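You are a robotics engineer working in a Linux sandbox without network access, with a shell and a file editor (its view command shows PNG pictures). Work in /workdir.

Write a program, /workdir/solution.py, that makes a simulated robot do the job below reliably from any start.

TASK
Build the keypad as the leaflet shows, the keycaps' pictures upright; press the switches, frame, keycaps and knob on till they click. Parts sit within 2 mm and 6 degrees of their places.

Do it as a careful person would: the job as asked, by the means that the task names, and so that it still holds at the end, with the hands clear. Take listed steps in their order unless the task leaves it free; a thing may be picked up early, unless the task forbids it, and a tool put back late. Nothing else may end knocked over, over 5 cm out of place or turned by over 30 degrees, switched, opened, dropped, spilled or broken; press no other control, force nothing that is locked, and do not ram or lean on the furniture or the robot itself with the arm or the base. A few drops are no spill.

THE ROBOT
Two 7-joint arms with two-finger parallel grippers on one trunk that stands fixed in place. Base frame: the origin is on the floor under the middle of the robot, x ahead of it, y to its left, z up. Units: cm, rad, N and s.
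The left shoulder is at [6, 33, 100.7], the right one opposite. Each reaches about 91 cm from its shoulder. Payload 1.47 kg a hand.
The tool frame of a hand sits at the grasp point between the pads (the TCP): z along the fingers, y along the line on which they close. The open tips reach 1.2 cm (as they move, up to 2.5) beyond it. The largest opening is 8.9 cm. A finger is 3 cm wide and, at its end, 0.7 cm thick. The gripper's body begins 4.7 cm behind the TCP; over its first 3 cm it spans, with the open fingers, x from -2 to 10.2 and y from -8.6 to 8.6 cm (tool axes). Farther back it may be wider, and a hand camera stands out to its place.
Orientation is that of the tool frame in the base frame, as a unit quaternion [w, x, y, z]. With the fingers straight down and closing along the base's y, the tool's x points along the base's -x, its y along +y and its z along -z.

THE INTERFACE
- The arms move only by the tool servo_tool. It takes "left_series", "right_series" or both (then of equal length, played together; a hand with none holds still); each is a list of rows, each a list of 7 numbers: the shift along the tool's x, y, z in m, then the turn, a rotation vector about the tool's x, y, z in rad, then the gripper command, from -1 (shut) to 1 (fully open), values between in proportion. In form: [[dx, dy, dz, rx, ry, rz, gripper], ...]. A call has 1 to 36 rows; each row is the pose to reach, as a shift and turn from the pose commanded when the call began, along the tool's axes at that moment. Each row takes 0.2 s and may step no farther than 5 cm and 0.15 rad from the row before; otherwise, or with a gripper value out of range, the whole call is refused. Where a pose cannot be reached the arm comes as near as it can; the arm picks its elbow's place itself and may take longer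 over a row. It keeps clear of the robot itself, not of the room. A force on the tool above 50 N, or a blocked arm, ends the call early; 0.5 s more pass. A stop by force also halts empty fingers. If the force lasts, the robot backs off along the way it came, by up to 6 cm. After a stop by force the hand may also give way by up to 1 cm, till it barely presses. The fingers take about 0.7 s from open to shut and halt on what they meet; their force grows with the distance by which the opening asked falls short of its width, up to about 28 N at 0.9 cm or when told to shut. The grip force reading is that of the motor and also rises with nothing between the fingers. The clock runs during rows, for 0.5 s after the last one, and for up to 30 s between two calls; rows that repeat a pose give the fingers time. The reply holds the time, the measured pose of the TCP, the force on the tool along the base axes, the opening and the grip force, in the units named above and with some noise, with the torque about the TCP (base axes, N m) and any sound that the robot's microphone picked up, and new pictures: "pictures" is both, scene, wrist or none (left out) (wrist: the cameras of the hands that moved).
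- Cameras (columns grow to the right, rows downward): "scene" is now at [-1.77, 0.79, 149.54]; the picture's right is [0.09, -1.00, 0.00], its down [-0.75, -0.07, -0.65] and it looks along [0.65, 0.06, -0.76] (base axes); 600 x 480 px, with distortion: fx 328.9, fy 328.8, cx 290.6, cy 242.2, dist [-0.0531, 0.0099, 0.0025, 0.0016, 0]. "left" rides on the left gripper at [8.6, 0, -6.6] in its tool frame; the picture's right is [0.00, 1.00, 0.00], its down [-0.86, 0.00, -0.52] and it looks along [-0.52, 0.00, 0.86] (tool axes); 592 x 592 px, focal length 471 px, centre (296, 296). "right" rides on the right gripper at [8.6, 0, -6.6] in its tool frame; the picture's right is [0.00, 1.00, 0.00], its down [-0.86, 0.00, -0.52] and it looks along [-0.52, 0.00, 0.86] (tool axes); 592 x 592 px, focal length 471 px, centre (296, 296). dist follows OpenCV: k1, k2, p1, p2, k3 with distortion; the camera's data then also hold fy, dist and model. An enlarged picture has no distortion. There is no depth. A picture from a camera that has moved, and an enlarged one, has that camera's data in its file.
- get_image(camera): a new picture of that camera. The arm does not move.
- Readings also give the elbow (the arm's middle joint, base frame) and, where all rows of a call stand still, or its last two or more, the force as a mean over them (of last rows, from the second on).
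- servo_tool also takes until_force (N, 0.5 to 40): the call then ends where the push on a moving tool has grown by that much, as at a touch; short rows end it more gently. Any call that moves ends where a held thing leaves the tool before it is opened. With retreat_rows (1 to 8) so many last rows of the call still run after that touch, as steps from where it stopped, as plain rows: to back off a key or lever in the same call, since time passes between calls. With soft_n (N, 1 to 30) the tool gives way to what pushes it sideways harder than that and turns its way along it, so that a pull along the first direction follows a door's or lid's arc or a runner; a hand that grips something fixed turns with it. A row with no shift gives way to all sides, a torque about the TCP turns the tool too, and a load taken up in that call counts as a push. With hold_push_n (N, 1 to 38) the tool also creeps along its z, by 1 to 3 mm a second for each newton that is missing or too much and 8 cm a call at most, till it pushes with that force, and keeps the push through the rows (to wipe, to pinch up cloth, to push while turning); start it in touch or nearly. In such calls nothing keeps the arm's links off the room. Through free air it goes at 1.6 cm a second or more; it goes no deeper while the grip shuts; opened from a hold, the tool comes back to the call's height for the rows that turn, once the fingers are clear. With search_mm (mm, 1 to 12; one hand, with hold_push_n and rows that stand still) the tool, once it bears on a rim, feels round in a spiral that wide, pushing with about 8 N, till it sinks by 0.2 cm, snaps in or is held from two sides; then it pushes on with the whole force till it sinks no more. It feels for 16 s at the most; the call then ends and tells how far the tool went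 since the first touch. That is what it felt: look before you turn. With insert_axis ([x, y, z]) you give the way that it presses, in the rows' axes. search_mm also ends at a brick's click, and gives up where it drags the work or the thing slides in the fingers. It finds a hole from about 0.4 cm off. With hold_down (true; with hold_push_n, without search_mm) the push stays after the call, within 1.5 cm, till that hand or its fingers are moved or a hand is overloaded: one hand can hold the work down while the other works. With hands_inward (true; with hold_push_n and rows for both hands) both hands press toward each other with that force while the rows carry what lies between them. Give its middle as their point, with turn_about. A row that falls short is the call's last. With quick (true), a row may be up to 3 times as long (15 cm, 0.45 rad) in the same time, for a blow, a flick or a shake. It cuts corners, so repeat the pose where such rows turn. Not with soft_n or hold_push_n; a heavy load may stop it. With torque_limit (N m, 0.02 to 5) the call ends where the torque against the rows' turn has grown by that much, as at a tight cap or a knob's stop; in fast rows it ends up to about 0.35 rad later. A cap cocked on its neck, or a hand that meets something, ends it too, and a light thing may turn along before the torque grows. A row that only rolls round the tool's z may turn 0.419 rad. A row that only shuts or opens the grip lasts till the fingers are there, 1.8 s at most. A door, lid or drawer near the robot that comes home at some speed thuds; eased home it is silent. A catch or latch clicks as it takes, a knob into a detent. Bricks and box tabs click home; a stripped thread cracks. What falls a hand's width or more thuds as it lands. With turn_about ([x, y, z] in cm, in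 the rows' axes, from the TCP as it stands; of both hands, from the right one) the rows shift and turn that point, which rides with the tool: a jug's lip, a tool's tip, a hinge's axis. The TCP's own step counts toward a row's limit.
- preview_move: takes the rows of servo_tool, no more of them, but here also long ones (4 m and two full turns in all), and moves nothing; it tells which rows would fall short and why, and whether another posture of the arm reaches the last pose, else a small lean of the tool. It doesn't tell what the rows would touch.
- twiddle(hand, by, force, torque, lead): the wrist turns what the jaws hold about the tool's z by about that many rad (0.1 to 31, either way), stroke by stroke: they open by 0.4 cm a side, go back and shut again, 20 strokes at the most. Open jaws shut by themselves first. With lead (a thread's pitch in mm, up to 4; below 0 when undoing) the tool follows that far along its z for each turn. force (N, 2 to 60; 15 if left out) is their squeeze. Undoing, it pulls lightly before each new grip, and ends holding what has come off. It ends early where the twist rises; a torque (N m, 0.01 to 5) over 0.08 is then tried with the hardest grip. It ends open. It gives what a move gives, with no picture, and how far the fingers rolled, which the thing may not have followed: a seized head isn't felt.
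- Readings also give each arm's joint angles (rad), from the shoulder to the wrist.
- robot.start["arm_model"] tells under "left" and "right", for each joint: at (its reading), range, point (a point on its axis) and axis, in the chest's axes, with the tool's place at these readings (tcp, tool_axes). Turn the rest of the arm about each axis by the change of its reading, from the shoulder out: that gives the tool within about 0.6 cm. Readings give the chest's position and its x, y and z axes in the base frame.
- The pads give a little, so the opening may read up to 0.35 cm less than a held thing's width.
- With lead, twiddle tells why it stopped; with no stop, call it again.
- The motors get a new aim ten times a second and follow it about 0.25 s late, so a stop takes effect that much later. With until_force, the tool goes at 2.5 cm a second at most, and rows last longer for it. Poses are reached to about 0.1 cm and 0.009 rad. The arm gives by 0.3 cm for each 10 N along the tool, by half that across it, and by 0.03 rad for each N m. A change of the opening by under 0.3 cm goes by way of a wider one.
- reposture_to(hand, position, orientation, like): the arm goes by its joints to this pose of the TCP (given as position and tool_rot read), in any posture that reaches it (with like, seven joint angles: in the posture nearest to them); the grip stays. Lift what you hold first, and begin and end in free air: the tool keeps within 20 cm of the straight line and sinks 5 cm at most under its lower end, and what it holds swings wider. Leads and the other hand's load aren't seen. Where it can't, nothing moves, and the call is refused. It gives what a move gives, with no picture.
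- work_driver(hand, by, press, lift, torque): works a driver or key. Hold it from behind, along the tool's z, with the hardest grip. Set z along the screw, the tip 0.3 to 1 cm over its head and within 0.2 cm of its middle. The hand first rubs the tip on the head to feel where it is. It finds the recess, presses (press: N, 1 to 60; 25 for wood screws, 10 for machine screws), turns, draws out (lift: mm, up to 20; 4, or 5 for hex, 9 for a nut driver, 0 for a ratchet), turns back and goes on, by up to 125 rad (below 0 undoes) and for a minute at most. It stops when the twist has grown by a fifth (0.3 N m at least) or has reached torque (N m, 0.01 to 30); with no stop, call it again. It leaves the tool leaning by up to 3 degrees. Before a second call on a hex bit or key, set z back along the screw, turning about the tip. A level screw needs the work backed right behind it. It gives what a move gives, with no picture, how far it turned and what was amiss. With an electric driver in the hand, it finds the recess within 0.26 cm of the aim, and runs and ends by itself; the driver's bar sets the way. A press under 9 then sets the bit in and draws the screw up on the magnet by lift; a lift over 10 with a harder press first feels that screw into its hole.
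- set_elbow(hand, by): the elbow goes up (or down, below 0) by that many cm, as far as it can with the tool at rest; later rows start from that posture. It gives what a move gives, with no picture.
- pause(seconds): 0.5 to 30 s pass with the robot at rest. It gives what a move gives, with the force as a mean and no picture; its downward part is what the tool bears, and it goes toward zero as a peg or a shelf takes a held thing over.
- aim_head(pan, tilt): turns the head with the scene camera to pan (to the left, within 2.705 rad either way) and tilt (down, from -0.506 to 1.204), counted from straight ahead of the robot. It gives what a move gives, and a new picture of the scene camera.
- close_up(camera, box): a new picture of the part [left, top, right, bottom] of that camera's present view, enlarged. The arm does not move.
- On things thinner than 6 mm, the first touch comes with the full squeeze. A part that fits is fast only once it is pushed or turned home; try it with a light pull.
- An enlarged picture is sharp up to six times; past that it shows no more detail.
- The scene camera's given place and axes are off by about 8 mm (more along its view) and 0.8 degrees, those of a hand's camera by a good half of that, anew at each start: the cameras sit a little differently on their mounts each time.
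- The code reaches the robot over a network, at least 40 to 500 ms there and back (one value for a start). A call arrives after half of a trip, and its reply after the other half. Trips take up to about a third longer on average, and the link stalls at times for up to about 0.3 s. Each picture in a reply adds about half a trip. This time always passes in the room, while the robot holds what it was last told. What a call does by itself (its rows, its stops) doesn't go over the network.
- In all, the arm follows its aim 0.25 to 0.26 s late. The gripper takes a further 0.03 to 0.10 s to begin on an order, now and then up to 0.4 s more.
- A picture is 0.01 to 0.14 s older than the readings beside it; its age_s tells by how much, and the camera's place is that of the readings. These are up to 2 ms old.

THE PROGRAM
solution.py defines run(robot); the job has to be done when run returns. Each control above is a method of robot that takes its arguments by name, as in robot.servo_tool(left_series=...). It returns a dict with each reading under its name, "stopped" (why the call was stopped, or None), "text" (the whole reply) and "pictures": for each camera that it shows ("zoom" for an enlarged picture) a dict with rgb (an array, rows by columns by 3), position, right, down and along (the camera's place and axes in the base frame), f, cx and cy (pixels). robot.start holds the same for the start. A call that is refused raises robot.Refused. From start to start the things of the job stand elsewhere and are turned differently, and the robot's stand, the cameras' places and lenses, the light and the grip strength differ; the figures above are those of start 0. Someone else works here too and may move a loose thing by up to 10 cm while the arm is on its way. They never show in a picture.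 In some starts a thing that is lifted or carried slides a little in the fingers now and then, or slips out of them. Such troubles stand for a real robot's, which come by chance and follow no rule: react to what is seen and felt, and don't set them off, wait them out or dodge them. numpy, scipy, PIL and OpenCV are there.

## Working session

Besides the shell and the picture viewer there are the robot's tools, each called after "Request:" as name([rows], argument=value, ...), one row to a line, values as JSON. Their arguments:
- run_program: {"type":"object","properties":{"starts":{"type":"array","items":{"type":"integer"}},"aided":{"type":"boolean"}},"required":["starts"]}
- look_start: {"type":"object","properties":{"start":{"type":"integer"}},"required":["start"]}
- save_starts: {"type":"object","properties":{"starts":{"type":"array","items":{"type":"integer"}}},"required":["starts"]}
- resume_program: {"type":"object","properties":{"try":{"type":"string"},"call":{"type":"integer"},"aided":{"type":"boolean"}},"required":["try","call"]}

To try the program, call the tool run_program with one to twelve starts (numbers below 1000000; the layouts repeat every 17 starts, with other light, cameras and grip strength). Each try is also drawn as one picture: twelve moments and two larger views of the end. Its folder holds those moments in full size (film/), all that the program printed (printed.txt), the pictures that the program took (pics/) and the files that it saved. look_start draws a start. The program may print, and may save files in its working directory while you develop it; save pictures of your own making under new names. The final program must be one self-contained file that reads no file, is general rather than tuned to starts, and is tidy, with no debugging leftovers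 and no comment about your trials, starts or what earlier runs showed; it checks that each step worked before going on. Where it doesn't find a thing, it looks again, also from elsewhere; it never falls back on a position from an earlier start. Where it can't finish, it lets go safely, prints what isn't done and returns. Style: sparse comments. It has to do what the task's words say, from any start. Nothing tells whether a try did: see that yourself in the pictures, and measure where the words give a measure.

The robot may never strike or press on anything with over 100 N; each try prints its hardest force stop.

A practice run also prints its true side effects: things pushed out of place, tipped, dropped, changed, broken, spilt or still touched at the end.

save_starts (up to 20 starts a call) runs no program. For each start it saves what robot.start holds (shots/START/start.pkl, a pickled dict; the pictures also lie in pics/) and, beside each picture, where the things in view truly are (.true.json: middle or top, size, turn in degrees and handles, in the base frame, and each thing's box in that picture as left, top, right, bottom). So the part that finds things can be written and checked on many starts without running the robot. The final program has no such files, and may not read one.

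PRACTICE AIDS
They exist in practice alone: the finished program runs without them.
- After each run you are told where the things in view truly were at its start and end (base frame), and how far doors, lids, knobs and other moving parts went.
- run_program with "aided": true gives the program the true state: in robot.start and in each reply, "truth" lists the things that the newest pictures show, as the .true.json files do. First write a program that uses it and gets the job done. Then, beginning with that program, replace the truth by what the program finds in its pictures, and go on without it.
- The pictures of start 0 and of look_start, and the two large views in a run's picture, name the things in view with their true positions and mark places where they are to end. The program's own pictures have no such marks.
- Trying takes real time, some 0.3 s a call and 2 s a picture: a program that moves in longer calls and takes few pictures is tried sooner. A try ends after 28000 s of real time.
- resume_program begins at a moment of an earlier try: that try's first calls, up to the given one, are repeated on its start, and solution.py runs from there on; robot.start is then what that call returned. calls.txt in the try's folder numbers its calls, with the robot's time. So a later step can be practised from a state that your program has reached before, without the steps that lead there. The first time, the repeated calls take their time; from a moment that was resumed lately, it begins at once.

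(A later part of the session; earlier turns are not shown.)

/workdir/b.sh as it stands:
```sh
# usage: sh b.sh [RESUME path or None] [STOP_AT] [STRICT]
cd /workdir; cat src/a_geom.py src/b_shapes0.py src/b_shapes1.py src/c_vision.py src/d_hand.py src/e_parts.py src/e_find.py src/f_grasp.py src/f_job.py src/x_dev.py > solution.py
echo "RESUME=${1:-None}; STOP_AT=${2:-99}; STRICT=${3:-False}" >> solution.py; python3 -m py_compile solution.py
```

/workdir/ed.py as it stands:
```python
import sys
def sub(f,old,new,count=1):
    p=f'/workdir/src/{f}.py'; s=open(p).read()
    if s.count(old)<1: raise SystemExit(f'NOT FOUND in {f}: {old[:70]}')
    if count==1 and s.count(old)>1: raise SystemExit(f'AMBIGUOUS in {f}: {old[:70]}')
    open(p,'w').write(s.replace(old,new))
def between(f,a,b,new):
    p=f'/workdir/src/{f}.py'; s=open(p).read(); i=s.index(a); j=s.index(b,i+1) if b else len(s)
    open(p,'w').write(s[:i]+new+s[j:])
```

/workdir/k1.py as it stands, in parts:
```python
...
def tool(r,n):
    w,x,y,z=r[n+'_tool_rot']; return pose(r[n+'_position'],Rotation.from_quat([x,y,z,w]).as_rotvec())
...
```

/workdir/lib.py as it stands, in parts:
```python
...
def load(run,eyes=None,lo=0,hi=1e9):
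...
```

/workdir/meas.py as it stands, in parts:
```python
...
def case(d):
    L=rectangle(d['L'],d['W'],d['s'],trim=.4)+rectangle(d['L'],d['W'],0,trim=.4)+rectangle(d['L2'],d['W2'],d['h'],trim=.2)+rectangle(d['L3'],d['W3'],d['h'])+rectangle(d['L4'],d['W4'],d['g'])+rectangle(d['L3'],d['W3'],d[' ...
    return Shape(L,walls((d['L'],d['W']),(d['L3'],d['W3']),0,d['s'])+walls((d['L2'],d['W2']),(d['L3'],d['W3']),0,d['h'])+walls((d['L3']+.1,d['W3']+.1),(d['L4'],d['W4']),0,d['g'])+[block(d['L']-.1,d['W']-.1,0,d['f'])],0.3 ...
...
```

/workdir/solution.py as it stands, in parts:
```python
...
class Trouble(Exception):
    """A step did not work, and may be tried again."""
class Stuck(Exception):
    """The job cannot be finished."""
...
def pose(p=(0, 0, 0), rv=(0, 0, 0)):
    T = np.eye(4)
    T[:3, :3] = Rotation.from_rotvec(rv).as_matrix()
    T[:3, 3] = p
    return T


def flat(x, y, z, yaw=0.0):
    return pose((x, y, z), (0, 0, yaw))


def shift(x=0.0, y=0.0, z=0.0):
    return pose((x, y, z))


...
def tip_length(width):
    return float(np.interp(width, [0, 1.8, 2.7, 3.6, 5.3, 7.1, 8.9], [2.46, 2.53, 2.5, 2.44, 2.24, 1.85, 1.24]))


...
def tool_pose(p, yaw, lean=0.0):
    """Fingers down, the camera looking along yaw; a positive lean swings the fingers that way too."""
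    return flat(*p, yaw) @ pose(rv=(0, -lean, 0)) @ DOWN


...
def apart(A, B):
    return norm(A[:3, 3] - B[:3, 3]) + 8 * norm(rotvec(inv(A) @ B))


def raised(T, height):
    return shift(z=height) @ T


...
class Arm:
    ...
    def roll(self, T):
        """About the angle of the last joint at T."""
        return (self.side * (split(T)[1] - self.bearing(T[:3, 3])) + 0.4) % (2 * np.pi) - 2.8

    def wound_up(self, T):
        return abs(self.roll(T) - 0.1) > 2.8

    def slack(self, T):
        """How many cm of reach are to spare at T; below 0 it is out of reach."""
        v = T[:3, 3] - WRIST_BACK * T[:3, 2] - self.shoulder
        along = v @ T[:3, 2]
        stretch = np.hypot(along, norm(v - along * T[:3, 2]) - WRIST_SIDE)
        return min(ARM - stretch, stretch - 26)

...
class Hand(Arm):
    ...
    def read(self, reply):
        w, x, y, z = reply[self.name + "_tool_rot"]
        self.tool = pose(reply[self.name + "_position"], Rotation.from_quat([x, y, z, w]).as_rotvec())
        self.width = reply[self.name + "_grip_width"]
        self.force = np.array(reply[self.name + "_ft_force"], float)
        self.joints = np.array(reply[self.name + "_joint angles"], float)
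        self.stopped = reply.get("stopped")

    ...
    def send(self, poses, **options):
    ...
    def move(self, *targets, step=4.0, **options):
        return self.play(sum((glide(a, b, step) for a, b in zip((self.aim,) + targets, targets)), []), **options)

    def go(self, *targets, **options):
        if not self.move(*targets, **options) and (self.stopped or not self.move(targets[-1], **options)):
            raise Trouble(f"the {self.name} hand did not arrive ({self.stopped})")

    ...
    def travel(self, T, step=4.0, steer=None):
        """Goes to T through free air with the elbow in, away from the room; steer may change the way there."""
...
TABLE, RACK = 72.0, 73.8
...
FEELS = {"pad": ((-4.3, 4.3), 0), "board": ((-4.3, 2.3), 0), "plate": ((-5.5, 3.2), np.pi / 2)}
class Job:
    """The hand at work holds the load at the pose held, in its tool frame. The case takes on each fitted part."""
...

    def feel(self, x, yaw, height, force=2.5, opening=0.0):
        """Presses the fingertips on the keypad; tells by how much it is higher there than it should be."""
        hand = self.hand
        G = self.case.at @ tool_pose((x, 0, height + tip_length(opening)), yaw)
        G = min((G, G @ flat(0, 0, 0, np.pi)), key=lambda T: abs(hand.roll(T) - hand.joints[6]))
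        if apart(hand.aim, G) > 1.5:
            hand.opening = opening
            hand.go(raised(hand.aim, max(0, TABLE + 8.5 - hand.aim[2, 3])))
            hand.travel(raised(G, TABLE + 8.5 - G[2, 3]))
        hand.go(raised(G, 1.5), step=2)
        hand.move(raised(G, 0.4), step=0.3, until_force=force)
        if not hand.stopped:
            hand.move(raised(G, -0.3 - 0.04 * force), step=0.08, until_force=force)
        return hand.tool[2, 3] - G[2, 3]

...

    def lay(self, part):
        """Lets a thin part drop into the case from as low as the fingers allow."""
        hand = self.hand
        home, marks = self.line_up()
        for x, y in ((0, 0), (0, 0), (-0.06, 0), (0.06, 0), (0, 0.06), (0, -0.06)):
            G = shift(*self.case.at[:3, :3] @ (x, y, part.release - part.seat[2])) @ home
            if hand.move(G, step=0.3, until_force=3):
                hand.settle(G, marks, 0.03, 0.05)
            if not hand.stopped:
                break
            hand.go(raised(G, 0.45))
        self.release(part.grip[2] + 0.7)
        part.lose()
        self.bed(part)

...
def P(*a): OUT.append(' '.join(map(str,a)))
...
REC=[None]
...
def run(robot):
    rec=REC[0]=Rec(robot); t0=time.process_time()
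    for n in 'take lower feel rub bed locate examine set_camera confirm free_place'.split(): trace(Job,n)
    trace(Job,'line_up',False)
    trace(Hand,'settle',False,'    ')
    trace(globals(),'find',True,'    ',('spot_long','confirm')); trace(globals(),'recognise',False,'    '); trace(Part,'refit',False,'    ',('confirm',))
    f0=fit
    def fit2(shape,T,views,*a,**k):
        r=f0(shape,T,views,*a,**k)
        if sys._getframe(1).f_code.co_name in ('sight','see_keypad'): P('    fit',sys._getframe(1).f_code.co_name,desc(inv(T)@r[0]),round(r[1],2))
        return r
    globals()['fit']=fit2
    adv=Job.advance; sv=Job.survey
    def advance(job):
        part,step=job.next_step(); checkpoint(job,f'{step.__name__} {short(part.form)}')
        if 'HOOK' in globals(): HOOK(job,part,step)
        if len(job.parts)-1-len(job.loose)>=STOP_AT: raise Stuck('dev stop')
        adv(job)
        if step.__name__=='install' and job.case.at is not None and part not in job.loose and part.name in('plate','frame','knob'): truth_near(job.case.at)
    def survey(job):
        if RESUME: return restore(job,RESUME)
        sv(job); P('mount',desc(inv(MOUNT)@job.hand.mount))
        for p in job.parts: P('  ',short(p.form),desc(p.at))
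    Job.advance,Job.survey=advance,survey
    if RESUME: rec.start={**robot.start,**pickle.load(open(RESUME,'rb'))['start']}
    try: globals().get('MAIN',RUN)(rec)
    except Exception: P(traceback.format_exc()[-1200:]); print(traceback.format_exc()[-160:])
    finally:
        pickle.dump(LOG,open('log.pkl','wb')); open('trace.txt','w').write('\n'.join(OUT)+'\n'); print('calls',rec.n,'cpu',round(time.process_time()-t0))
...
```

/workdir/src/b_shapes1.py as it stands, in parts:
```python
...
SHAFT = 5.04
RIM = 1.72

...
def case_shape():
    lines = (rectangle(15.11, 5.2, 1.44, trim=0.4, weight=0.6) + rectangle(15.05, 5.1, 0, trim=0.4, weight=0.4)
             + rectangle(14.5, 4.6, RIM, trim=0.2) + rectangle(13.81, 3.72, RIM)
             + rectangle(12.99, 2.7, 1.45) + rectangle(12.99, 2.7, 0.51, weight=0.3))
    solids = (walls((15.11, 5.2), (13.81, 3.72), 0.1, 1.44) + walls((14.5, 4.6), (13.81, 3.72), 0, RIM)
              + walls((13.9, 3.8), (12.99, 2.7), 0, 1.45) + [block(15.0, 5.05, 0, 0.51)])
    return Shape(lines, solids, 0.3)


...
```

Request:
run_program(starts=[107,115,105,0,4,8,13,16], aided=true)

```text
start 107: the program ran to its end; ended at 718 s after 416 calls; force stops 0; side effects: none; picture: runs/026_start107/film.png
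truly, at the start (base frame, cm): keypad case middle [70.0, 4.0, 72.9], turned -90.0 degrees; damping pad middle [57.7, 26.1, 73.9], turned -95.0 degrees; circuit board middle [64.6, 25.5, 74.9], turned -95.0 degrees; brass plate middle [72.1, 24.9, 73.9], turned -95.0 degrees; key switch middle [55.2, 14.5, 72.8], turned 50.0 degrees; keycap middle [67.9, -18.0, 72.6], turned -59.0 degrees; key switch middle [63.6, 0.6, 72.8], turned -155.0 degrees; keycap middle [81.0, -3.5, 72.6], turned -82.0 degrees; key switch middle [59.4, 14.6, 72.8], turned -6.0 degrees; keycap middle [57.3, -0.9, 72.6], turned 94.0 degrees; key switch middle [54.5, 3.2, 72.8], turned -57.0 degrees; keycap middle [82.4, -21.5, 72.6], turned 54.0 degrees; key switch middle [65.1, -23.7, 72.8], turned -28.0 degrees; keycap middle [81.8, 11.5, 72.6], turned 144.0 degrees; top frame middle [80.9, 24.2, 74.2], turned -95.0 degrees; volume knob middle [56.9, -18.0, 72.9], turned -128.0 degrees
truly, at the end (base frame, cm): keypad case middle [56.4, 3.0, 72.9], turned -94.0 degrees; damping pad middle [56.4, 2.9, 72.6], turned -95.0 degrees; circuit board middle [56.4, 3.0, 73.9], turned -94.0 degrees; brass plate middle [56.4, 3.0, 73.6], turned -95.0 degrees; key switch middle [55.2, 14.5, 72.8], turned 50.0 degrees; keycap middle [67.9, -18.0, 72.6], turned -59.0 degrees; key switch middle [63.6, 0.6, 72.8], turned -155.0 degrees; keycap middle [63.5, 7.3, 72.6], turned 104.0 degrees; key switch middle [63.3, 12.4, 72.8], turned -45.0 degrees; keycap middle [82.4, -21.5, 72.6], turned 54.0 degrees; key switch middle [65.1, -23.7, 72.8], turned -28.0 degrees; top frame middle [80.9, 24.2, 74.2], turned -95.0 degrees; volume knob middle [56.9, -18.0, 72.9], turned -128.0 degrees; parts rest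 middle [69.6, 25.1, 72.9], turned -95.0 degrees
Not finished: dev stop. Not fitted: switch, switch, switch, switch, switch, frame, microphone, camera, screen, chat, exit, knob.
calls 416 cpu 54

start 115: the program ran to its end; ended at 610 s after 281 calls; force stops 0; side effects: none; picture: runs/026_start115/film.png
truly, at the start (base frame, cm): keypad case middle [55.9, -43.1, 72.9], turned -135.0 degrees; damping pad middle [60.9, -14.9, 73.9], turned -135.0 degrees; circuit board middle [65.9, -19.8, 74.9], turned -135.0 degrees; brass plate middle [71.2, -25.1, 73.9], turned -135.0 degrees; key switch middle [45.6, -67.3, 72.8], turned 96.0 degrees; keycap middle [32.9, -52.1, 72.6], turned -85.0 degrees; key switch middle [30.8, -42.7, 72.8], turned -15.0 degrees; keycap middle [50.5, -37.9, 72.6], turned 126.0 degrees; key switch middle [59.9, -66.1, 72.8], turned 12.0 degrees; keycap middle [38.7, -43.3, 72.6], turned 28.0 degrees; key switch middle [42.5, -50.2, 72.8], turned -168.0 degrees; keycap middle [35.9, -49.6, 72.6], turned -52.0 degrees; key switch middle [46.5, -30.2, 72.8], turned -4.0 degrees; keycap middle [58.1, -32.6, 72.6], turned -111.0 degrees; top frame middle [77.5, -31.3, 74.2], turned -135.0 degrees; volume knob middle [50.7, -58.7, 72.9], turned -77.0 degrees
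truly, at the end (base frame, cm): keypad case middle [61.7, -54.2, 72.9], turned -117.0 degrees; damping pad middle [61.7, -54.3, 72.6], turned -117.0 degrees; circuit board middle [61.7, -54.2, 73.9], turned -117.0 degrees; brass plate middle [61.7, -54.2, 73.6], turned -117.0 degrees; keycap middle [50.5, -37.9, 72.6], turned 126.0 degrees; key switch middle [59.9, -66.1, 72.8], turned 12.0 degrees; keycap middle [38.7, -43.3, 72.6], turned 28.0 degrees; key switch middle [42.5, -50.2, 72.8], turned -168.0 degrees; key switch middle [46.5, -30.2, 72.8], turned -4.0 degrees; keycap middle [58.1, -32.6, 72.6], turned -111.0 degrees; top frame middle [77.5, -31.3, 74.2], turned -135.0 degrees; volume knob middle [50.7, -58.7, 72.9], turned -77.0 degrees; parts rest middle [69.5, -23.3, 72.9], turned -135.0 degrees
Not finished: dev stop. Not fitted: switch, switch, switch, switch, switch, frame, microphone, camera, screen, chat, exit, knob.
calls 281 cpu 33

start 105: the program ran to its end; ended at 429 s after 258 calls; force stops 0; side effects: none; picture: runs/026_start105/film.png
truly, at the start (base frame, cm): keypad case middle [55.9, -43.1, 72.9], turned -135.0 degrees; damping pad middle [58.9, -18.3, 73.9], turned -127.0 degrees; circuit board middle [64.5, -22.4, 74.9], turned -127.0 degrees; brass plate middle [70.5, -26.9, 73.9], turned -127.0 degrees; key switch middle [37.3, -48.1, 72.8], turned 138.0 degrees; keycap middle [35.5, -64.9, 72.6], turned -123.0 degrees; key switch middle [50.0, -34.2, 72.8], turned 85.0 degrees; keycap middle [25.0, -57.5, 72.6], turned 143.0 degrees; key switch middle [50.5, -24.0, 72.8], turned -166.0 degrees; keycap middle [37.7, -55.1, 72.6], turned 14.0 degrees; key switch middle [40.4, -50.2, 72.8],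 turned -107.0 degrees; keycap middle [29.4, -51.1, 72.6], turned 165.0 degrees; key switch middle [44.0, -60.6, 72.8], turned -15.0 degrees; keycap middle [62.5, -50.4, 72.6], turned 90.0 degrees; top frame middle [77.6, -32.2, 74.2], turned -127.0 degrees; volume knob middle [44.8, -43.3, 72.9], turned -138.0 degrees
truly, at the end (base frame, cm): keypad case middle [54.5, -36.8, 72.9], turned -113.0 degrees; damping pad middle [54.6, -36.7, 72.6], turned -114.0 degrees; circuit board middle [54.4, -37.0, 74.2], turned -114.0 degrees; brass plate middle [70.5, -26.9, 73.9], turned -127.0 degrees; key switch middle [37.3, -48.1, 72.8], turned 138.0 degrees; key switch middle [50.0, -34.2, 72.8], turned 85.0 degrees; key switch middle [50.5, -24.0, 72.8], turned -166.0 degrees; key switch middle [40.4, -50.2, 72.8], turned -107.0 degrees; keycap middle [62.5, -50.4, 72.6], turned 90.0 degrees; top frame middle [77.6, -32.2, 74.2], turned -127.0 degrees; volume knob middle [44.8, -43.3, 72.9], turned -138.0 degrees; parts rest middle [68.5, -25.4, 72.9], turned -127.0 degrees
Not finished: the board does not lie flat. Not fitted: board, plate, switch, switch, switch, switch, switch, frame, microphone, camera, screen, chat, exit, knob.
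calls 258 cpu 26

start 0: the program ran to its end; ended at 430 s after 235 calls; force stops 0; side effects: none; picture: runs/026_start0/film.png
truly, at the start (base frame, cm): keypad case middle [62.7, 7.6, 72.9], turned -57.0 degrees; damping pad middle [54.7, 27.1, 73.9], turned -83.0 degrees; circuit board middle [61.6, 27.9, 74.9], turned -83.0 degrees; brass plate middle [69.1, 28.9, 73.9], turned -83.0 degrees; key switch middle [51.1, 0.9, 72.8], turned -30.0 degrees; keycap middle [76.6, -16.0, 72.6], turned 117.0 degrees; key switch middle [60.3, -8.9, 72.8], turned -7.0 degrees; keycap middle [63.5, -14.2, 72.6], turned 42.0 degrees; key switch middle [81.7, -18.6, 72.8], turned 104.0 degrees; keycap middle [71.7, -15.4, 72.6], turned 127.0 degrees; key switch middle [63.9, -5.9, 72.8], turned -73.0 degrees; keycap middle [55.8, -15.0, 72.6], turned 18.0 degrees; key switch middle [68.1, -9.6, 72.8], turned 114.0 degrees; keycap middle [63.8, -22.0, 72.6], turned 102.0 degrees; top frame middle [77.8, 29.9, 74.2], turned -83.0 degrees; volume knob middle [80.8, -3.7, 72.9], turned -125.0 degrees
truly, at the end (base frame, cm): keypad case middle [56.4, 6.0, 72.9], turned -66.0 degrees; damping pad middle [56.5, 5.8, 73.1], turned -66.0 degrees; circuit board middle [61.6, 27.9, 74.9], turned -83.0 degrees; brass plate middle [69.1, 28.9, 73.9], turned -83.0 degrees; key switch middle [51.1, 0.9, 72.8], turned -30.0 degrees; keycap middle [76.6, -16.0, 72.6], turned 117.0 degrees; key switch middle [60.3, -8.9, 72.8], turned -7.0 degrees; keycap middle [63.5, -14.2, 72.6], turned 42.0 degrees; key switch middle [81.7, -18.6, 72.8], turned 104.0 degrees; keycap middle [71.7, -15.4, 72.6], turned 127.0 degrees; key switch middle [63.9, -5.9,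 72.8], turned -73.0 degrees; keycap middle [55.8, -15.0, 72.6], turned 18.0 degrees; key switch middle [68.1, -9.6, 72.8], turned 114.0 degrees; keycap middle [63.8, -22.0, 72.6], turned 102.0 degrees; top frame middle [77.8, 29.9, 74.2], turned -83.0 degrees; volume knob middle [80.8, -3.7, 72.9], turned -125.0 degrees
Not finished: the pad does not lie flat. Not fitted: pad, board, plate, switch, switch, switch, switch, switch, frame, microphone, camera, screen, chat, exit, knob.
calls 235 cpu 46

start 4: the program ran to its end; ended at 571 s after 314 calls; force stops 0; side effects: none; picture: runs/026_start4/film.png
truly, at the start (base frame, cm): keypad case middle [70.0, -6.0, 72.9], turned -90.0 degrees; damping pad middle [57.0, 15.1, 73.9], turned -68.0 degrees; circuit board middle [63.5, 17.7, 74.9], turned -68.0 degrees; brass plate middle [70.4, 20.6, 73.9], turned -68.0 degrees; key switch middle [61.5, 2.7, 72.8], turned -108.0 degrees; keycap middle [54.9, -38.4, 72.6], turned 164.0 degrees; key switch middle [53.9, 4.9, 72.8], turned -68.0 degrees; keycap middle [74.1, -36.3, 72.6], turned -175.0 degrees; key switch middle [62.2, -9.7, 72.8], turned -57.0 degrees; keycap middle [64.3, -27.9, 72.6], turned -124.0 degrees; key switch middle [76.2, -21.3, 72.8], turned -125.0 degrees; keycap middle [76.0, -28.0, 72.6], turned 7.0 degrees; key switch middle [79.9, -0.4, 72.8], turned 55.0 degrees; keycap middle [63.8, -4.2, 72.6], turned -32.0 degrees; top frame middle [78.5, 23.9, 74.2], turned -68.0 degrees; volume knob middle [53.4, -16.9, 72.9], turned -18.0 degrees
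truly, at the end (base frame, cm): keypad case middle [55.0, -6.1, 72.9], turned -98.0 degrees; damping pad middle [55.0, -6.0, 72.6], turned -98.0 degrees; circuit board middle [55.0, -6.1, 74.2], turned -98.0 degrees; brass plate middle [70.4, 20.6, 73.9], turned -68.0 degrees; key switch middle [61.5, 2.7, 72.8], turned -108.0 degrees; keycap middle [54.9, -38.4, 72.6], turned 164.0 degrees; key switch middle [53.9, 4.9, 72.8], turned -68.0 degrees; keycap middle [74.1, -36.3, 72.6], turned -175.0 degrees; key switch middle [62.2, -9.7, 72.8], turned -57.0 degrees; keycap middle [64.3, -27.9, 72.6], turned -124.0 degrees; key switch middle [76.2, -21.3, 72.8], turned -125.0 degrees; keycap middle [76.0, -28.0, 72.6], turned 7.0 degrees; keycap middle [63.8, -4.2, 72.6], turned -32.0 degrees; top frame middle [78.5, 23.9, 74.2], turned -68.0 degrees; volume knob middle [53.4, -16.9, 72.9], turned -18.0 degrees; parts rest middle [68.1, 19.6, 72.9], turned -68.0 degrees
Not finished: the board does not lie flat. Not fitted: board, plate, switch, switch, switch, switch, switch, frame, microphone, camera, screen, chat, exit, knob.
calls 314 cpu 48

start 8: the program ran to its end; ended at 451 s after 218 calls; force stops 0; side effects: none; picture: runs/026_start8/film.png
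truly, at the start (base frame, cm): keypad case middle [58.8, 7.8, 72.9], turned 87.0 degrees; damping pad middle [56.1, 24.4, 73.9], turned -81.0 degrees; circuit board middle [63.0, 25.4, 74.9], turned -81.0 degrees; brass plate middle [70.4, 26.6, 73.9], turned -81.0 degrees; key switch middle [81.6, 4.4, 72.8], turned -108.0 degrees; keycap middle [74.8, -22.4, 72.6], turned 155.0 degrees; key switch middle [65.3, -13.8, 72.8], turned 125.0 degrees; keycap middle [80.5, 12.9, 72.6], turned -128.0 degrees; key switch middle [82.8, -14.0, 72.8], turned 79.0 degrees; keycap middle [62.8, -21.4, 72.6], turned 89.0 degrees; key switch middle [68.7, 1.6, 72.8], turned -98.0 degrees; keycap middle [64.3, -7.4, 72.6], turned 140.0 degrees; key switch middle [64.7, -30.8, 72.8], turned 20.0 degrees; keycap middle [59.6, -11.1, 72.6], turned -14.0 degrees; top frame middle [79.1, 27.9, 74.2], turned -81.0 degrees; volume knob middle [56.8, -4.0, 72.9], turned 68.0 degrees
truly, at the end (base frame, cm): keypad case middle [60.6, 2.6, 72.9], turned -71.0 degrees; damping pad middle [60.7, 2.5, 73.1], turned -71.0 degrees; circuit board middle [63.0, 25.4, 74.9], turned -81.0 degrees; brass plate middle [70.4, 26.6, 73.9], turned -81.0 degrees; key switch middle [81.6, 4.4, 72.8], turned -108.0 degrees; keycap middle [74.8, -22.4, 72.6], turned 155.0 degrees; key switch middle [65.3, -13.8, 72.8], turned 125.0 degrees; keycap middle [80.5, 12.9, 72.6], turned -128.0 degrees; key switch middle [82.8, -14.0, 72.8], turned 79.0 degrees; keycap middle [62.8, -21.4, 72.6], turned 89.0 degrees; key switch middle [68.7, 1.6, 72.8], turned -98.0 degrees; keycap middle [64.3, -7.4, 72.6], turned 140.0 degrees; key switch middle [64.7, -30.8, 72.8], turned 20.0 degrees; keycap middle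 [59.6, -11.1, 72.6], turned -14.0 degrees; top frame middle [79.1, 27.9, 74.2], turned -81.0 degrees; volume knob middle [56.8, -4.0, 72.9], turned 68.0 degrees
Not finished: the pad does not lie flat. Not fitted: pad, board, plate, switch, switch, switch, switch, switch, frame, microphone, camera, screen, chat, exit, knob.
calls 218 cpu 35

start 13: the program ran to its end; ended at 373 s after 221 calls; force stops 0; side effects: none; picture: runs/026_start13/film.png
truly, at the start (base frame, cm): keypad case middle [55.9, -43.1, 72.9], turned -135.0 degrees; damping pad middle [60.9, -14.9, 73.9], turned -135.0 degrees; circuit board middle [65.9, -19.9, 74.9], turned -135.0 degrees; brass plate middle [71.2, -25.1, 73.9], turned -135.0 degrees; key switch middle [45.6, -67.3, 72.8], turned 96.0 degrees; keycap middle [32.9, -52.1, 72.6], turned -85.0 degrees; key switch middle [30.7, -42.8, 72.8], turned -15.0 degrees; keycap middle [50.4, -37.9, 72.6], turned 126.0 degrees; key switch middle [59.9, -66.1, 72.8], turned 12.0 degrees; keycap middle [38.7, -43.3, 72.6], turned 28.0 degrees; key switch middle [42.5, -50.2, 72.8], turned -168.0 degrees; keycap middle [35.9, -49.6, 72.6], turned -52.0 degrees; key switch middle [46.5, -30.2, 72.8], turned -4.0 degrees; keycap middle [58.1, -32.7, 72.6], turned -111.0 degrees; top frame middle [77.5, -31.3, 74.2], turned -135.0 degrees; volume knob middle [50.7, -58.7, 72.9], turned -77.0 degrees
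truly, at the end (base frame, cm): keypad case middle [61.0, -52.4, 72.9], turned -125.0 degrees; damping pad middle [60.4, -52.1, 73.2], turned -125.0 degrees; circuit board middle [65.9, -19.9, 74.9], turned -135.0 degrees; brass plate middle [71.2, -25.1, 73.9], turned -135.0 degrees; keycap middle [50.4, -37.9, 72.6], turned 126.0 degrees; key switch middle [59.9, -66.1, 72.8], turned 12.0 degrees; keycap middle [38.7, -43.3, 72.6], turned 28.0 degrees; key switch middle [42.5, -50.2, 72.8], turned -168.0 degrees; key switch middle [46.5, -30.2, 72.8], turned -4.0 degrees; keycap middle [58.1, -32.7, 72.6], turned -111.0 degrees; top frame middle [77.5, -31.3, 74.2], turned -135.0 degrees; volume knob middle [50.7, -58.7, 72.9], turned -77.0 degrees; parts rest middle [69.5, -23.4, 72.9], turned -135.0 degrees
Not finished: the pad does not lie flat. Not fitted: pad, board, plate, switch, switch, switch, switch, switch, frame, microphone, camera, screen, chat, exit, knob.
calls 221 cpu 27

start 16: the program ran to its end; ended at 423 s after 230 calls; force stops 0; side effects: none; picture: runs/026_start16/film.png
truly, at the start (base frame, cm): keypad case middle [55.9, -43.1, 72.9], turned -135.0 degrees; damping pad middle [63.9, -16.9, 73.9], turned -127.0 degrees; circuit board middle [69.5, -21.1, 74.9], turned -127.0 degrees; brass plate middle [75.5, -25.6, 73.9], turned -127.0 degrees; key switch middle [49.5, -36.0, 72.8], turned 152.0 degrees; keycap middle [51.4, -60.8, 72.6], turned 96.0 degrees; key switch middle [35.6, -49.0, 72.8], turned -27.0 degrees; keycap middle [45.7, -51.0, 72.6], turned -15.0 degrees; key switch middle [37.2, -39.3, 72.8], turned -22.0 degrees; key switch middle [46.5, -43.9, 72.8], turned -126.0 degrees; keycap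 middle [65.4, -34.4, 72.6], turned 108.0 degrees; key switch middle [37.1, -60.7, 72.8], turned -133.0 degrees; keycap middle [42.3, -36.4, 72.6], turned 154.0 degrees; top frame middle [82.5, -30.9, 74.2], turned -127.0 degrees; volume knob middle [45.2, -33.4, 72.9], turned 113.0 degrees; leaflet middle [80.5, -56.9, 85.3], turned -137.0 degrees
truly, at the end (base frame, cm): keypad case middle [65.7, -46.3, 72.9], turned -131.0 degrees; damping pad middle [65.1, -45.9, 73.2], turned -131.0 degrees; circuit board middle [69.5, -21.1, 74.9], turned -127.0 degrees; brass plate middle [75.5, -25.6, 73.9], turned -127.0 degrees; key switch middle [49.5, -36.0, 72.8], turned 152.0 degrees; keycap middle [51.4, -60.8, 72.6], turned 96.0 degrees; keycap middle [45.7, -51.0, 72.6], turned -15.0 degrees; key switch middle [37.2, -39.3, 72.8], turned -22.0 degrees; key switch middle [46.5, -43.9, 72.8], turned -126.0 degrees; keycap middle [65.4, -34.4, 72.6], turned 108.0 degrees; keycap middle [42.3, -36.4, 72.6], turned 154.0 degrees; top frame middle [82.5, -30.9, 74.2], turned -127.0 degrees; volume knob middle [45.2, -33.4, 72.9], turned 113.0 degrees; parts rest middle [73.5, -24.1, 72.9], turned -127.0 degrees
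Not finished: the pad does not lie flat. Not fitted: pad, board, plate, switch, switch, switch, switch, switch, frame, microphone, camera, screen, chat, exit, knob.
calls 230 cpu 25
```

```bash
cd /workdir; for s in 107 115 105 0 4 8 13 16; do echo "--- $s"; grep -E "FORCED|feel|  rub" runs/026_start$s/trace.txt | awk '/FORCED/{printf "\n%s %s%s: ",$2,$3,$4} /feel/{printf "[%s:%.2f]",substr($3,1,2),$NF} /rub/{printf " R%s(%s) ",$4+0,$2}'; echo; done
```

```text
--- 107

pad (0.17,0): [-4:0.24][4.:0.90] R0.2(181) [-4:0.26][4.:0.91] R0.3(191) [-4:0.27][4.:-0.01][-4:0.01] R0.4(207) [4.:0.00][-4:0.02]
board (-0.15,-0.13): [-4:0.68][2.:0.31][-4:0.69] R0.2(270) [2.:0.32][-4:0.68] R0.3(280) [2.:0.31][-4:0.69] R0.4(290) [2.:0.31][-4:0.68] R0.6(300) [2.:0.30][-4:0.71] R0.3(310) [2.:0.31][-4:0.69] R0.6(320) [2.:-0.01][-4:-0.01]
plate (0.15,0.13): [-5:0.26][3.:0.25][-5:0.27] R0.2(388) [3.:0.26][-5:0.27] R0.3(400) [3.:-0.02][-5:0.00]
--- 115

pad (0,0.15): [-4:-0.01][4.:0.02]
board (-0.17,0): [-4:0.68][2.:0.31][-4:0.70] R0.2(178) [2.:0.31][-4:0.72] R0.3(187) [2.:0.31][-4:0.68] R0.4(197) [2.:0.00][-4:0.00]
plate (0.17,0): [-5:0.28][3.:0.31] R0.2(252) [-5:0.04][3.:0.25] R0.3(263) [-5:0.00][3.:-0.02]
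--- 105

pad (-0.17,0): [-4:0.00][4.:0.02]
board (0.17,0): [-4:0.21][2.:0.56] R0.2(180) [-4:0.20][2.:0.59] R0.3(190) [-4:0.18][2.:0.60] R0.4(200) [-4:0.21][2.:0.58] R0.6(210) [-4:0.19][2.:0.59] R0.3(220) [-4:0.21][2.:0.57] R0.6(230) [-4:0.21][2.:0.57] R0.8(241) [-4:0.18][2.:0.58]
--- 0

pad (0.17,0): [-4:0.26][4.:0.89] R0.2(159) [-4:0.26][4.:0.90] R0.3(169) [-4:0.25][4.:0.88] R0.4(179) [-4:0.25][4.:0.90] R0.6(189) [-4:0.25][4.:0.90] R0.3(199) [-4:0.25][4.:0.90] R0.6(209) [-4:0.25][4.:0.89] R0.8(219) [-4:0.28][4.:0.91]
--- 4

pad (-0.17,0): [-4:0.90][4.:0.27][-4:0.90] R0.2(178) [4.:0.28][-4:0.00][4.:0.01] R0.3(194) [-4:0.01][4.:0.02]
board (0.17,0): [-4:0.20][2.:0.57] R0.2(238) [-4:0.21][2.:0.59] R0.3(248) [-4:0.20][2.:0.59] R0.4(258) [-4:0.20][2.:0.55] R0.6(268) [-4:0.21][2.:0.57] R0.3(278) [-4:0.21][2.:0.58] R0.6(288) [-4:0.21][2.:0.56] R0.8(298) [-4:0.19][2.:0.58]
--- 8

pad (0.17,0): [-4:0.26][4.:0.92] R0.2(142) [-4:0.26][4.:0.92] R0.3(152) [-4:0.27][4.:0.93] R0.4(162) [-4:0.26][4.:0.90] R0.6(172) [-4:0.25][4.:0.92] R0.3(182) [-4:0.26][4.:0.91] R0.6(192) [-4:0.24][4.:0.92] R0.8(202) [-4:0.27][4.:0.90]
--- 13

pad (0,-0.15): [-4:0.57][4.:0.58] R0.2(129) [-4:0.56][4.:0.59] R0.3(138) [-4:0.52][4.:0.49][-4:0.52] R0.4(154) [4.:0.46][-4:0.49] R0.6(163) [4.:0.43][-4:0.40][4.:0.40] R0.3(178) [-4:0.38][4.:0.34][-4:0.33] R0.6(194) [4.:0.34][-4:0.37] R0.8(203) [4.:0.29][-4:0.28]
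--- 16

pad (0,-0.15): [-4:0.61][4.:0.56][-4:0.59] R0.2(131) [4.:0.60][-4:0.54][4.:0.58] R0.3(145) [-4:0.49][4.:0.52] R0.4(155) [-4:0.43][4.:0.36][-4:0.39] R0.6(170) [4.:0.43][-4:0.36][4.:0.42] R0.3(185) [-4:0.37][4.:0.28][-4:0.31] R0.6(201) [4.:0.30][-4:0.32] R0.8(212) [4.:0.23][-4:0.28]
```

```bash
cd /workdir; grep -n "def tip_length" -B3 -A22 src/c_vision.py; ls runs/012_start0/pics | head -20; grep "  #" runs/026_start0/trace.txt | tail -7;  grep "  #" runs/026_start13/trace.txt | tail -7; grep "  #" runs/026_start4/trace.txt | tail -9
```

```text
5-PLANAR = (TX, TY, RZ)
6-
7-
8:def tip_length(width):
9-    return float(np.interp(width, [0, 1.8, 2.7, 3.6, 5.3, 7.1, 8.9], [2.46, 2.53, 2.5, 2.44, 2.24, 1.85, 1.24]))
10-
11-
12-def finger_solids(width):
13-    tip, w = tip_length(width), width / 2
14-    parts = []
15-    for s in (-1, 1):
16-        parts.append(block(3.2, 0.9, tip - 1.7, tip + 0.08, y=s * (w + 0.37)))
17-        parts.append(block(3.2, 1.9, tip - 4.2, tip - 1.2, y=s * (w + 0.87)))
18-        parts.append(block(4.0, 5.0, -6.0, tip - 3.4, y=s * (w + 2.4)))
19-    return parts
20-
21-
22-class View:
23-    """A picture of a hand's camera, with the pose of that hand."""
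24-
25-    def __init__(self, picture, tool, width, eye):
26-        self.rgb = np.ascontiguousarray(picture["rgb"])
27-        self.log = np.log(self.rgb.astype(np.float32) + 20)
28-        self.f = float(picture["f"])
29-        self.centre = np.array([picture["cx"], picture["cy"]], float) - 0.5
30-        self.tool, self.width, self.eye = tool, width, eye
000_left.json
000_left.png
000_right.json
000_right.png
000_scene.json
000_scene.png
015_right.json
015_right.png
016_zoom.json
016_zoom.png
019_zoom.json
019_zoom.png
021_zoom.json
021_zoom.png
      # 159 servo_tool ufNone z4.03 F[1.2, -0.2, 3.5] M[-0.08, -0.02, 0.01] w0.03
      # 169 servo_tool ufNone z4.04 F[-1.5, 0.8, 3.4] M[-0.04, 0.01, -0.02] w0.03
      # 179 servo_tool ufNone z4.03 F[-1.9, 1.0, 4.7] M[-0.03, 0.03, -0.01] w0.03
      # 189 servo_tool ufNone z4.00 F[-2.2, 2.2, 3.7] M[0.0, 0.06, 0.0] w0.03
      # 199 servo_tool ufNone z4.03 F[-2.0, 1.8, 5.6] M[-0.04, 0.02, -0.01] w0.03
      # 209 servo_tool ufNone z4.00 F[-2.2, 0.6, 4.6] M[-0.04, 0.05, -0.04] w0.03
      # 219 servo_tool ufNone z4.00 F[-1.1, 1.1, 3.2] M[-0.05, 0.01, 0.01] w0.03
      # 199 servo_tool ELBOW [27.88, -32.18, 120.84]
      # 203 servo_tool ufNone z3.43 F[-2.5, 1.1, 4.0] M[-0.01, 0.02, -0.01] w0.0
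      # 205 servo_tool ELBOW [28.24, -31.84, 120.85]
      # 206 servo_tool ELBOW [29.62, -32.53, 119.43]
      # 207 servo_tool ELBOW [29.77, -32.72, 118.51]
      # 208 servo_tool ELBOW [29.77, -32.72, 118.51]
      # 209 servo_tool ELBOW [27.93, -32.59, 120.89]
      # 178 servo_tool ufNone z4.05 F[-1.9, 0.5, 4.2] M[0.08, 0.04, 0.03] w0.0
      # 194 servo_tool ufNone z3.16 F[-2.2, 1.7, 4.6] M[0.05, 0.04, 0.0] w0.0
      # 238 servo_tool ufNone z3.85 F[-1.7, 0.8, 4.3] M[-0.05, 0.04, -0.04] w0.01
      # 248 servo_tool ufNone z3.85 F[-2.2, 1.1, 4.6] M[0.01, 0.08, -0.03] w0.01
      # 258 servo_tool ufNone z3.84 F[-2.0, 0.8, 4.6] M[0.02, 0.05, 0.0] w0.01
      # 268 servo_tool ufNone z3.83 F[-2.0, 1.4, 3.5] M[0.01, 0.04, -0.05] w0.01
      # 278 servo_tool ufNone z3.86 F[-1.6, 1.5, 4.6] M[-0.05, 0.07, 0.02] w0.01
      # 288 servo_tool ufNone z3.85 F[-3.3, 2.1, 5.5] M[-0.06, 0.07, -0.04] w0.01
      # 298 servo_tool ufNone z3.84 F[-2.4, 1.8, 4.5] M[0.0, 0.1, -0.03] w0.01
```

```bash
cd /workdir
python3 - <<'E'
from ed import *
between('f_job','    def feel(self, x, yaw','    def lay(self, part):','''    def touch(self, G, force=2.5, opening=0.0):
        """Presses the fingertips on the keypad; tells how far above the pose G they meet it."""
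        hand = self.hand
        G = min((G, G @ flat(0, 0, 0, np.pi)), key=lambda T: abs(hand.roll(T) - hand.joints[6]) + 9 * hand.wound_up(T))
        if apart(hand.aim, G) > 1.5:
            hand.opening = opening
            hand.go(raised(hand.aim, max(0, TABLE + 8.5 - hand.aim[2, 3])))
            hand.travel(raised(G, TABLE + 8.5 - G[2, 3]))
        hand.go(raised(G, 1.5), step=2)
        hand.move(raised(G, 0.4), step=0.3, until_force=force)
        if not hand.stopped:
            hand.move(raised(G, -0.3 - 0.04 * force), step=0.08, until_force=force)
        return hand.tool[2, 3] - G[2, 3]

    def feel(self, x, yaw, height, force=2.5, opening=0.0):
        """By how much the keypad is higher at x than it should be."""
        return self.touch(self.case.at @ tool_pose((x, 0, height + tip_length(opening)), yaw), force, opening)

    def drag(self, T, steps):
        """Draws the fingertips over what they touch, by these steps along the axes of T."""
        start = self.hand.aim
        self.hand.send([shift(*T[:3, :2] @ step) @ start for step in [(0, 0)] * 4 + steps], hold_push_n=3)

    def rub(self, x, size):
        """Works the plate toward the keypad's other end and to both sides."""
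        steps = [(0.5, 0), (1, 0), (1, 0.5), (1, 1), (1, 1), (1, 0), (1, -0.5), (1, -1), (1, -1), (1, 0)]
        self.drag(self.case.at, [(-np.sign(x) * a * size, b * min(size, 0.3)) for a, b in steps])

    def sweep(self, x, side):
        """Shoves what rests on the ledge into the well with a fingertip's edge, at one side or (0) at the end."""
        edge = self.case.at @ (flat(x, 1.35 * side, LEDGE, (1 - side) * np.pi / 2) if side
                               else flat(6.5 * np.sign(x), 0, LEDGE, -np.sign(x) * np.pi / 2))
        tips = tool_pose((0, 0, tip_length(0)), 0)
        poses = [edge @ pose((0, 0.25, 0), (-lean, 0, 0)) @ shift(y=-0.7 * np.sign(lean)) @ tips
                 for lean in (0.45, 0.3, -0.55 if side else 0.2)]
        self.touch(max(poses, key=lambda T: min(1, self.hand.slack(raised(T, 3)))))
        self.drag(edge, [(0, -y) for y in (0.08, 0.16, 0.24, 0.32, 0.4, 0.45, 0.45)])

    def bed(self, part):
        """Makes sure that a part that is laid in lies flat, and eases an end that has caught into its place."""
        (spots, yaw), top = FEELS[part.name], part.seat[2] + part.face[0, 2]
        for k in range(13):
            highs = [self.feel(x, yaw, top) for x in spots]
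            if max(np.abs(highs)) < 0.12:
                return
            if min(highs) < -0.12:
                raise Trouble(f"the {part.name} is not in its place")
            x = spots[np.argmax(highs)]
            if part.name == "plate":
                self.feel(x, yaw, top)
                self.rub(x, 0.2 + 0.1 * (k % 4))
            else:
                self.sweep(x, (0, 1, -1)[k % 3])
        raise Stuck(f"the {part.name} does not lie flat")

''')
sub('b_shapes0','RIM = 1.72','LEDGE, RIM = 1.45, 1.72') if 'RIM = 1.72' in open('src/b_shapes0.py').read() else sub('b_shapes1','RIM = 1.72','LEDGE, RIM = 1.45, 1.72')
sub('x_dev',"feel rub bed","feel rub sweep bed")
E
sed -i 's/rectangle(12.99, 2.7, 1.45)/rectangle(12.99, 2.7, LEDGE)/; s/(12.99, 2.7), 0, 1.45)/(12.99, 2.7), 0, LEDGE)/' src/b_shapes1.py; grep -n LEDGE src/*.py | cut -c1-120
cat > force.txt <<'E'
_lu=Job.line_up
def _line_up(self):
    home,marks=_lu(self)
    k=int(abs(REC[0].start['left_position'][0])*100+len(self.loose))%6
    off=[(0.17,0),(-0.17,0),(0,0.15),(0,-0.15),(0.15,0.13),(-0.15,-0.13)][k]
    P('FORCED',self.load.name,off)
    return shift(*self.case.at[:3,:3]@(*off,0))@home,marks
Job.line_up=_line_up
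E
sh b.sh None 3; cat force.txt >> solution.py
```

```text
src/b_shapes1.py:3:LEDGE, RIM = 1.45, 1.72
src/b_shapes1.py:28:             + rectangle(12.99, 2.7, LEDGE) + rectangle(12.99, 2.7, 0.51, weight=0.3))
src/b_shapes1.py:30:              + walls((13.9, 3.8), (12.99, 2.7), 0, LEDGE) + [block(15.0, 5.05, 0, 0.51)])
src/f_job.py:524:        edge = self.case.at @ (flat(x, 1.35 * side, LEDGE, (1 - side) * np.pi / 2) if side
src/f_job.py:525:                               else flat(6.5 * np.sign(x), 0, LEDGE, -np.sign(x) * np.pi / 2))
```

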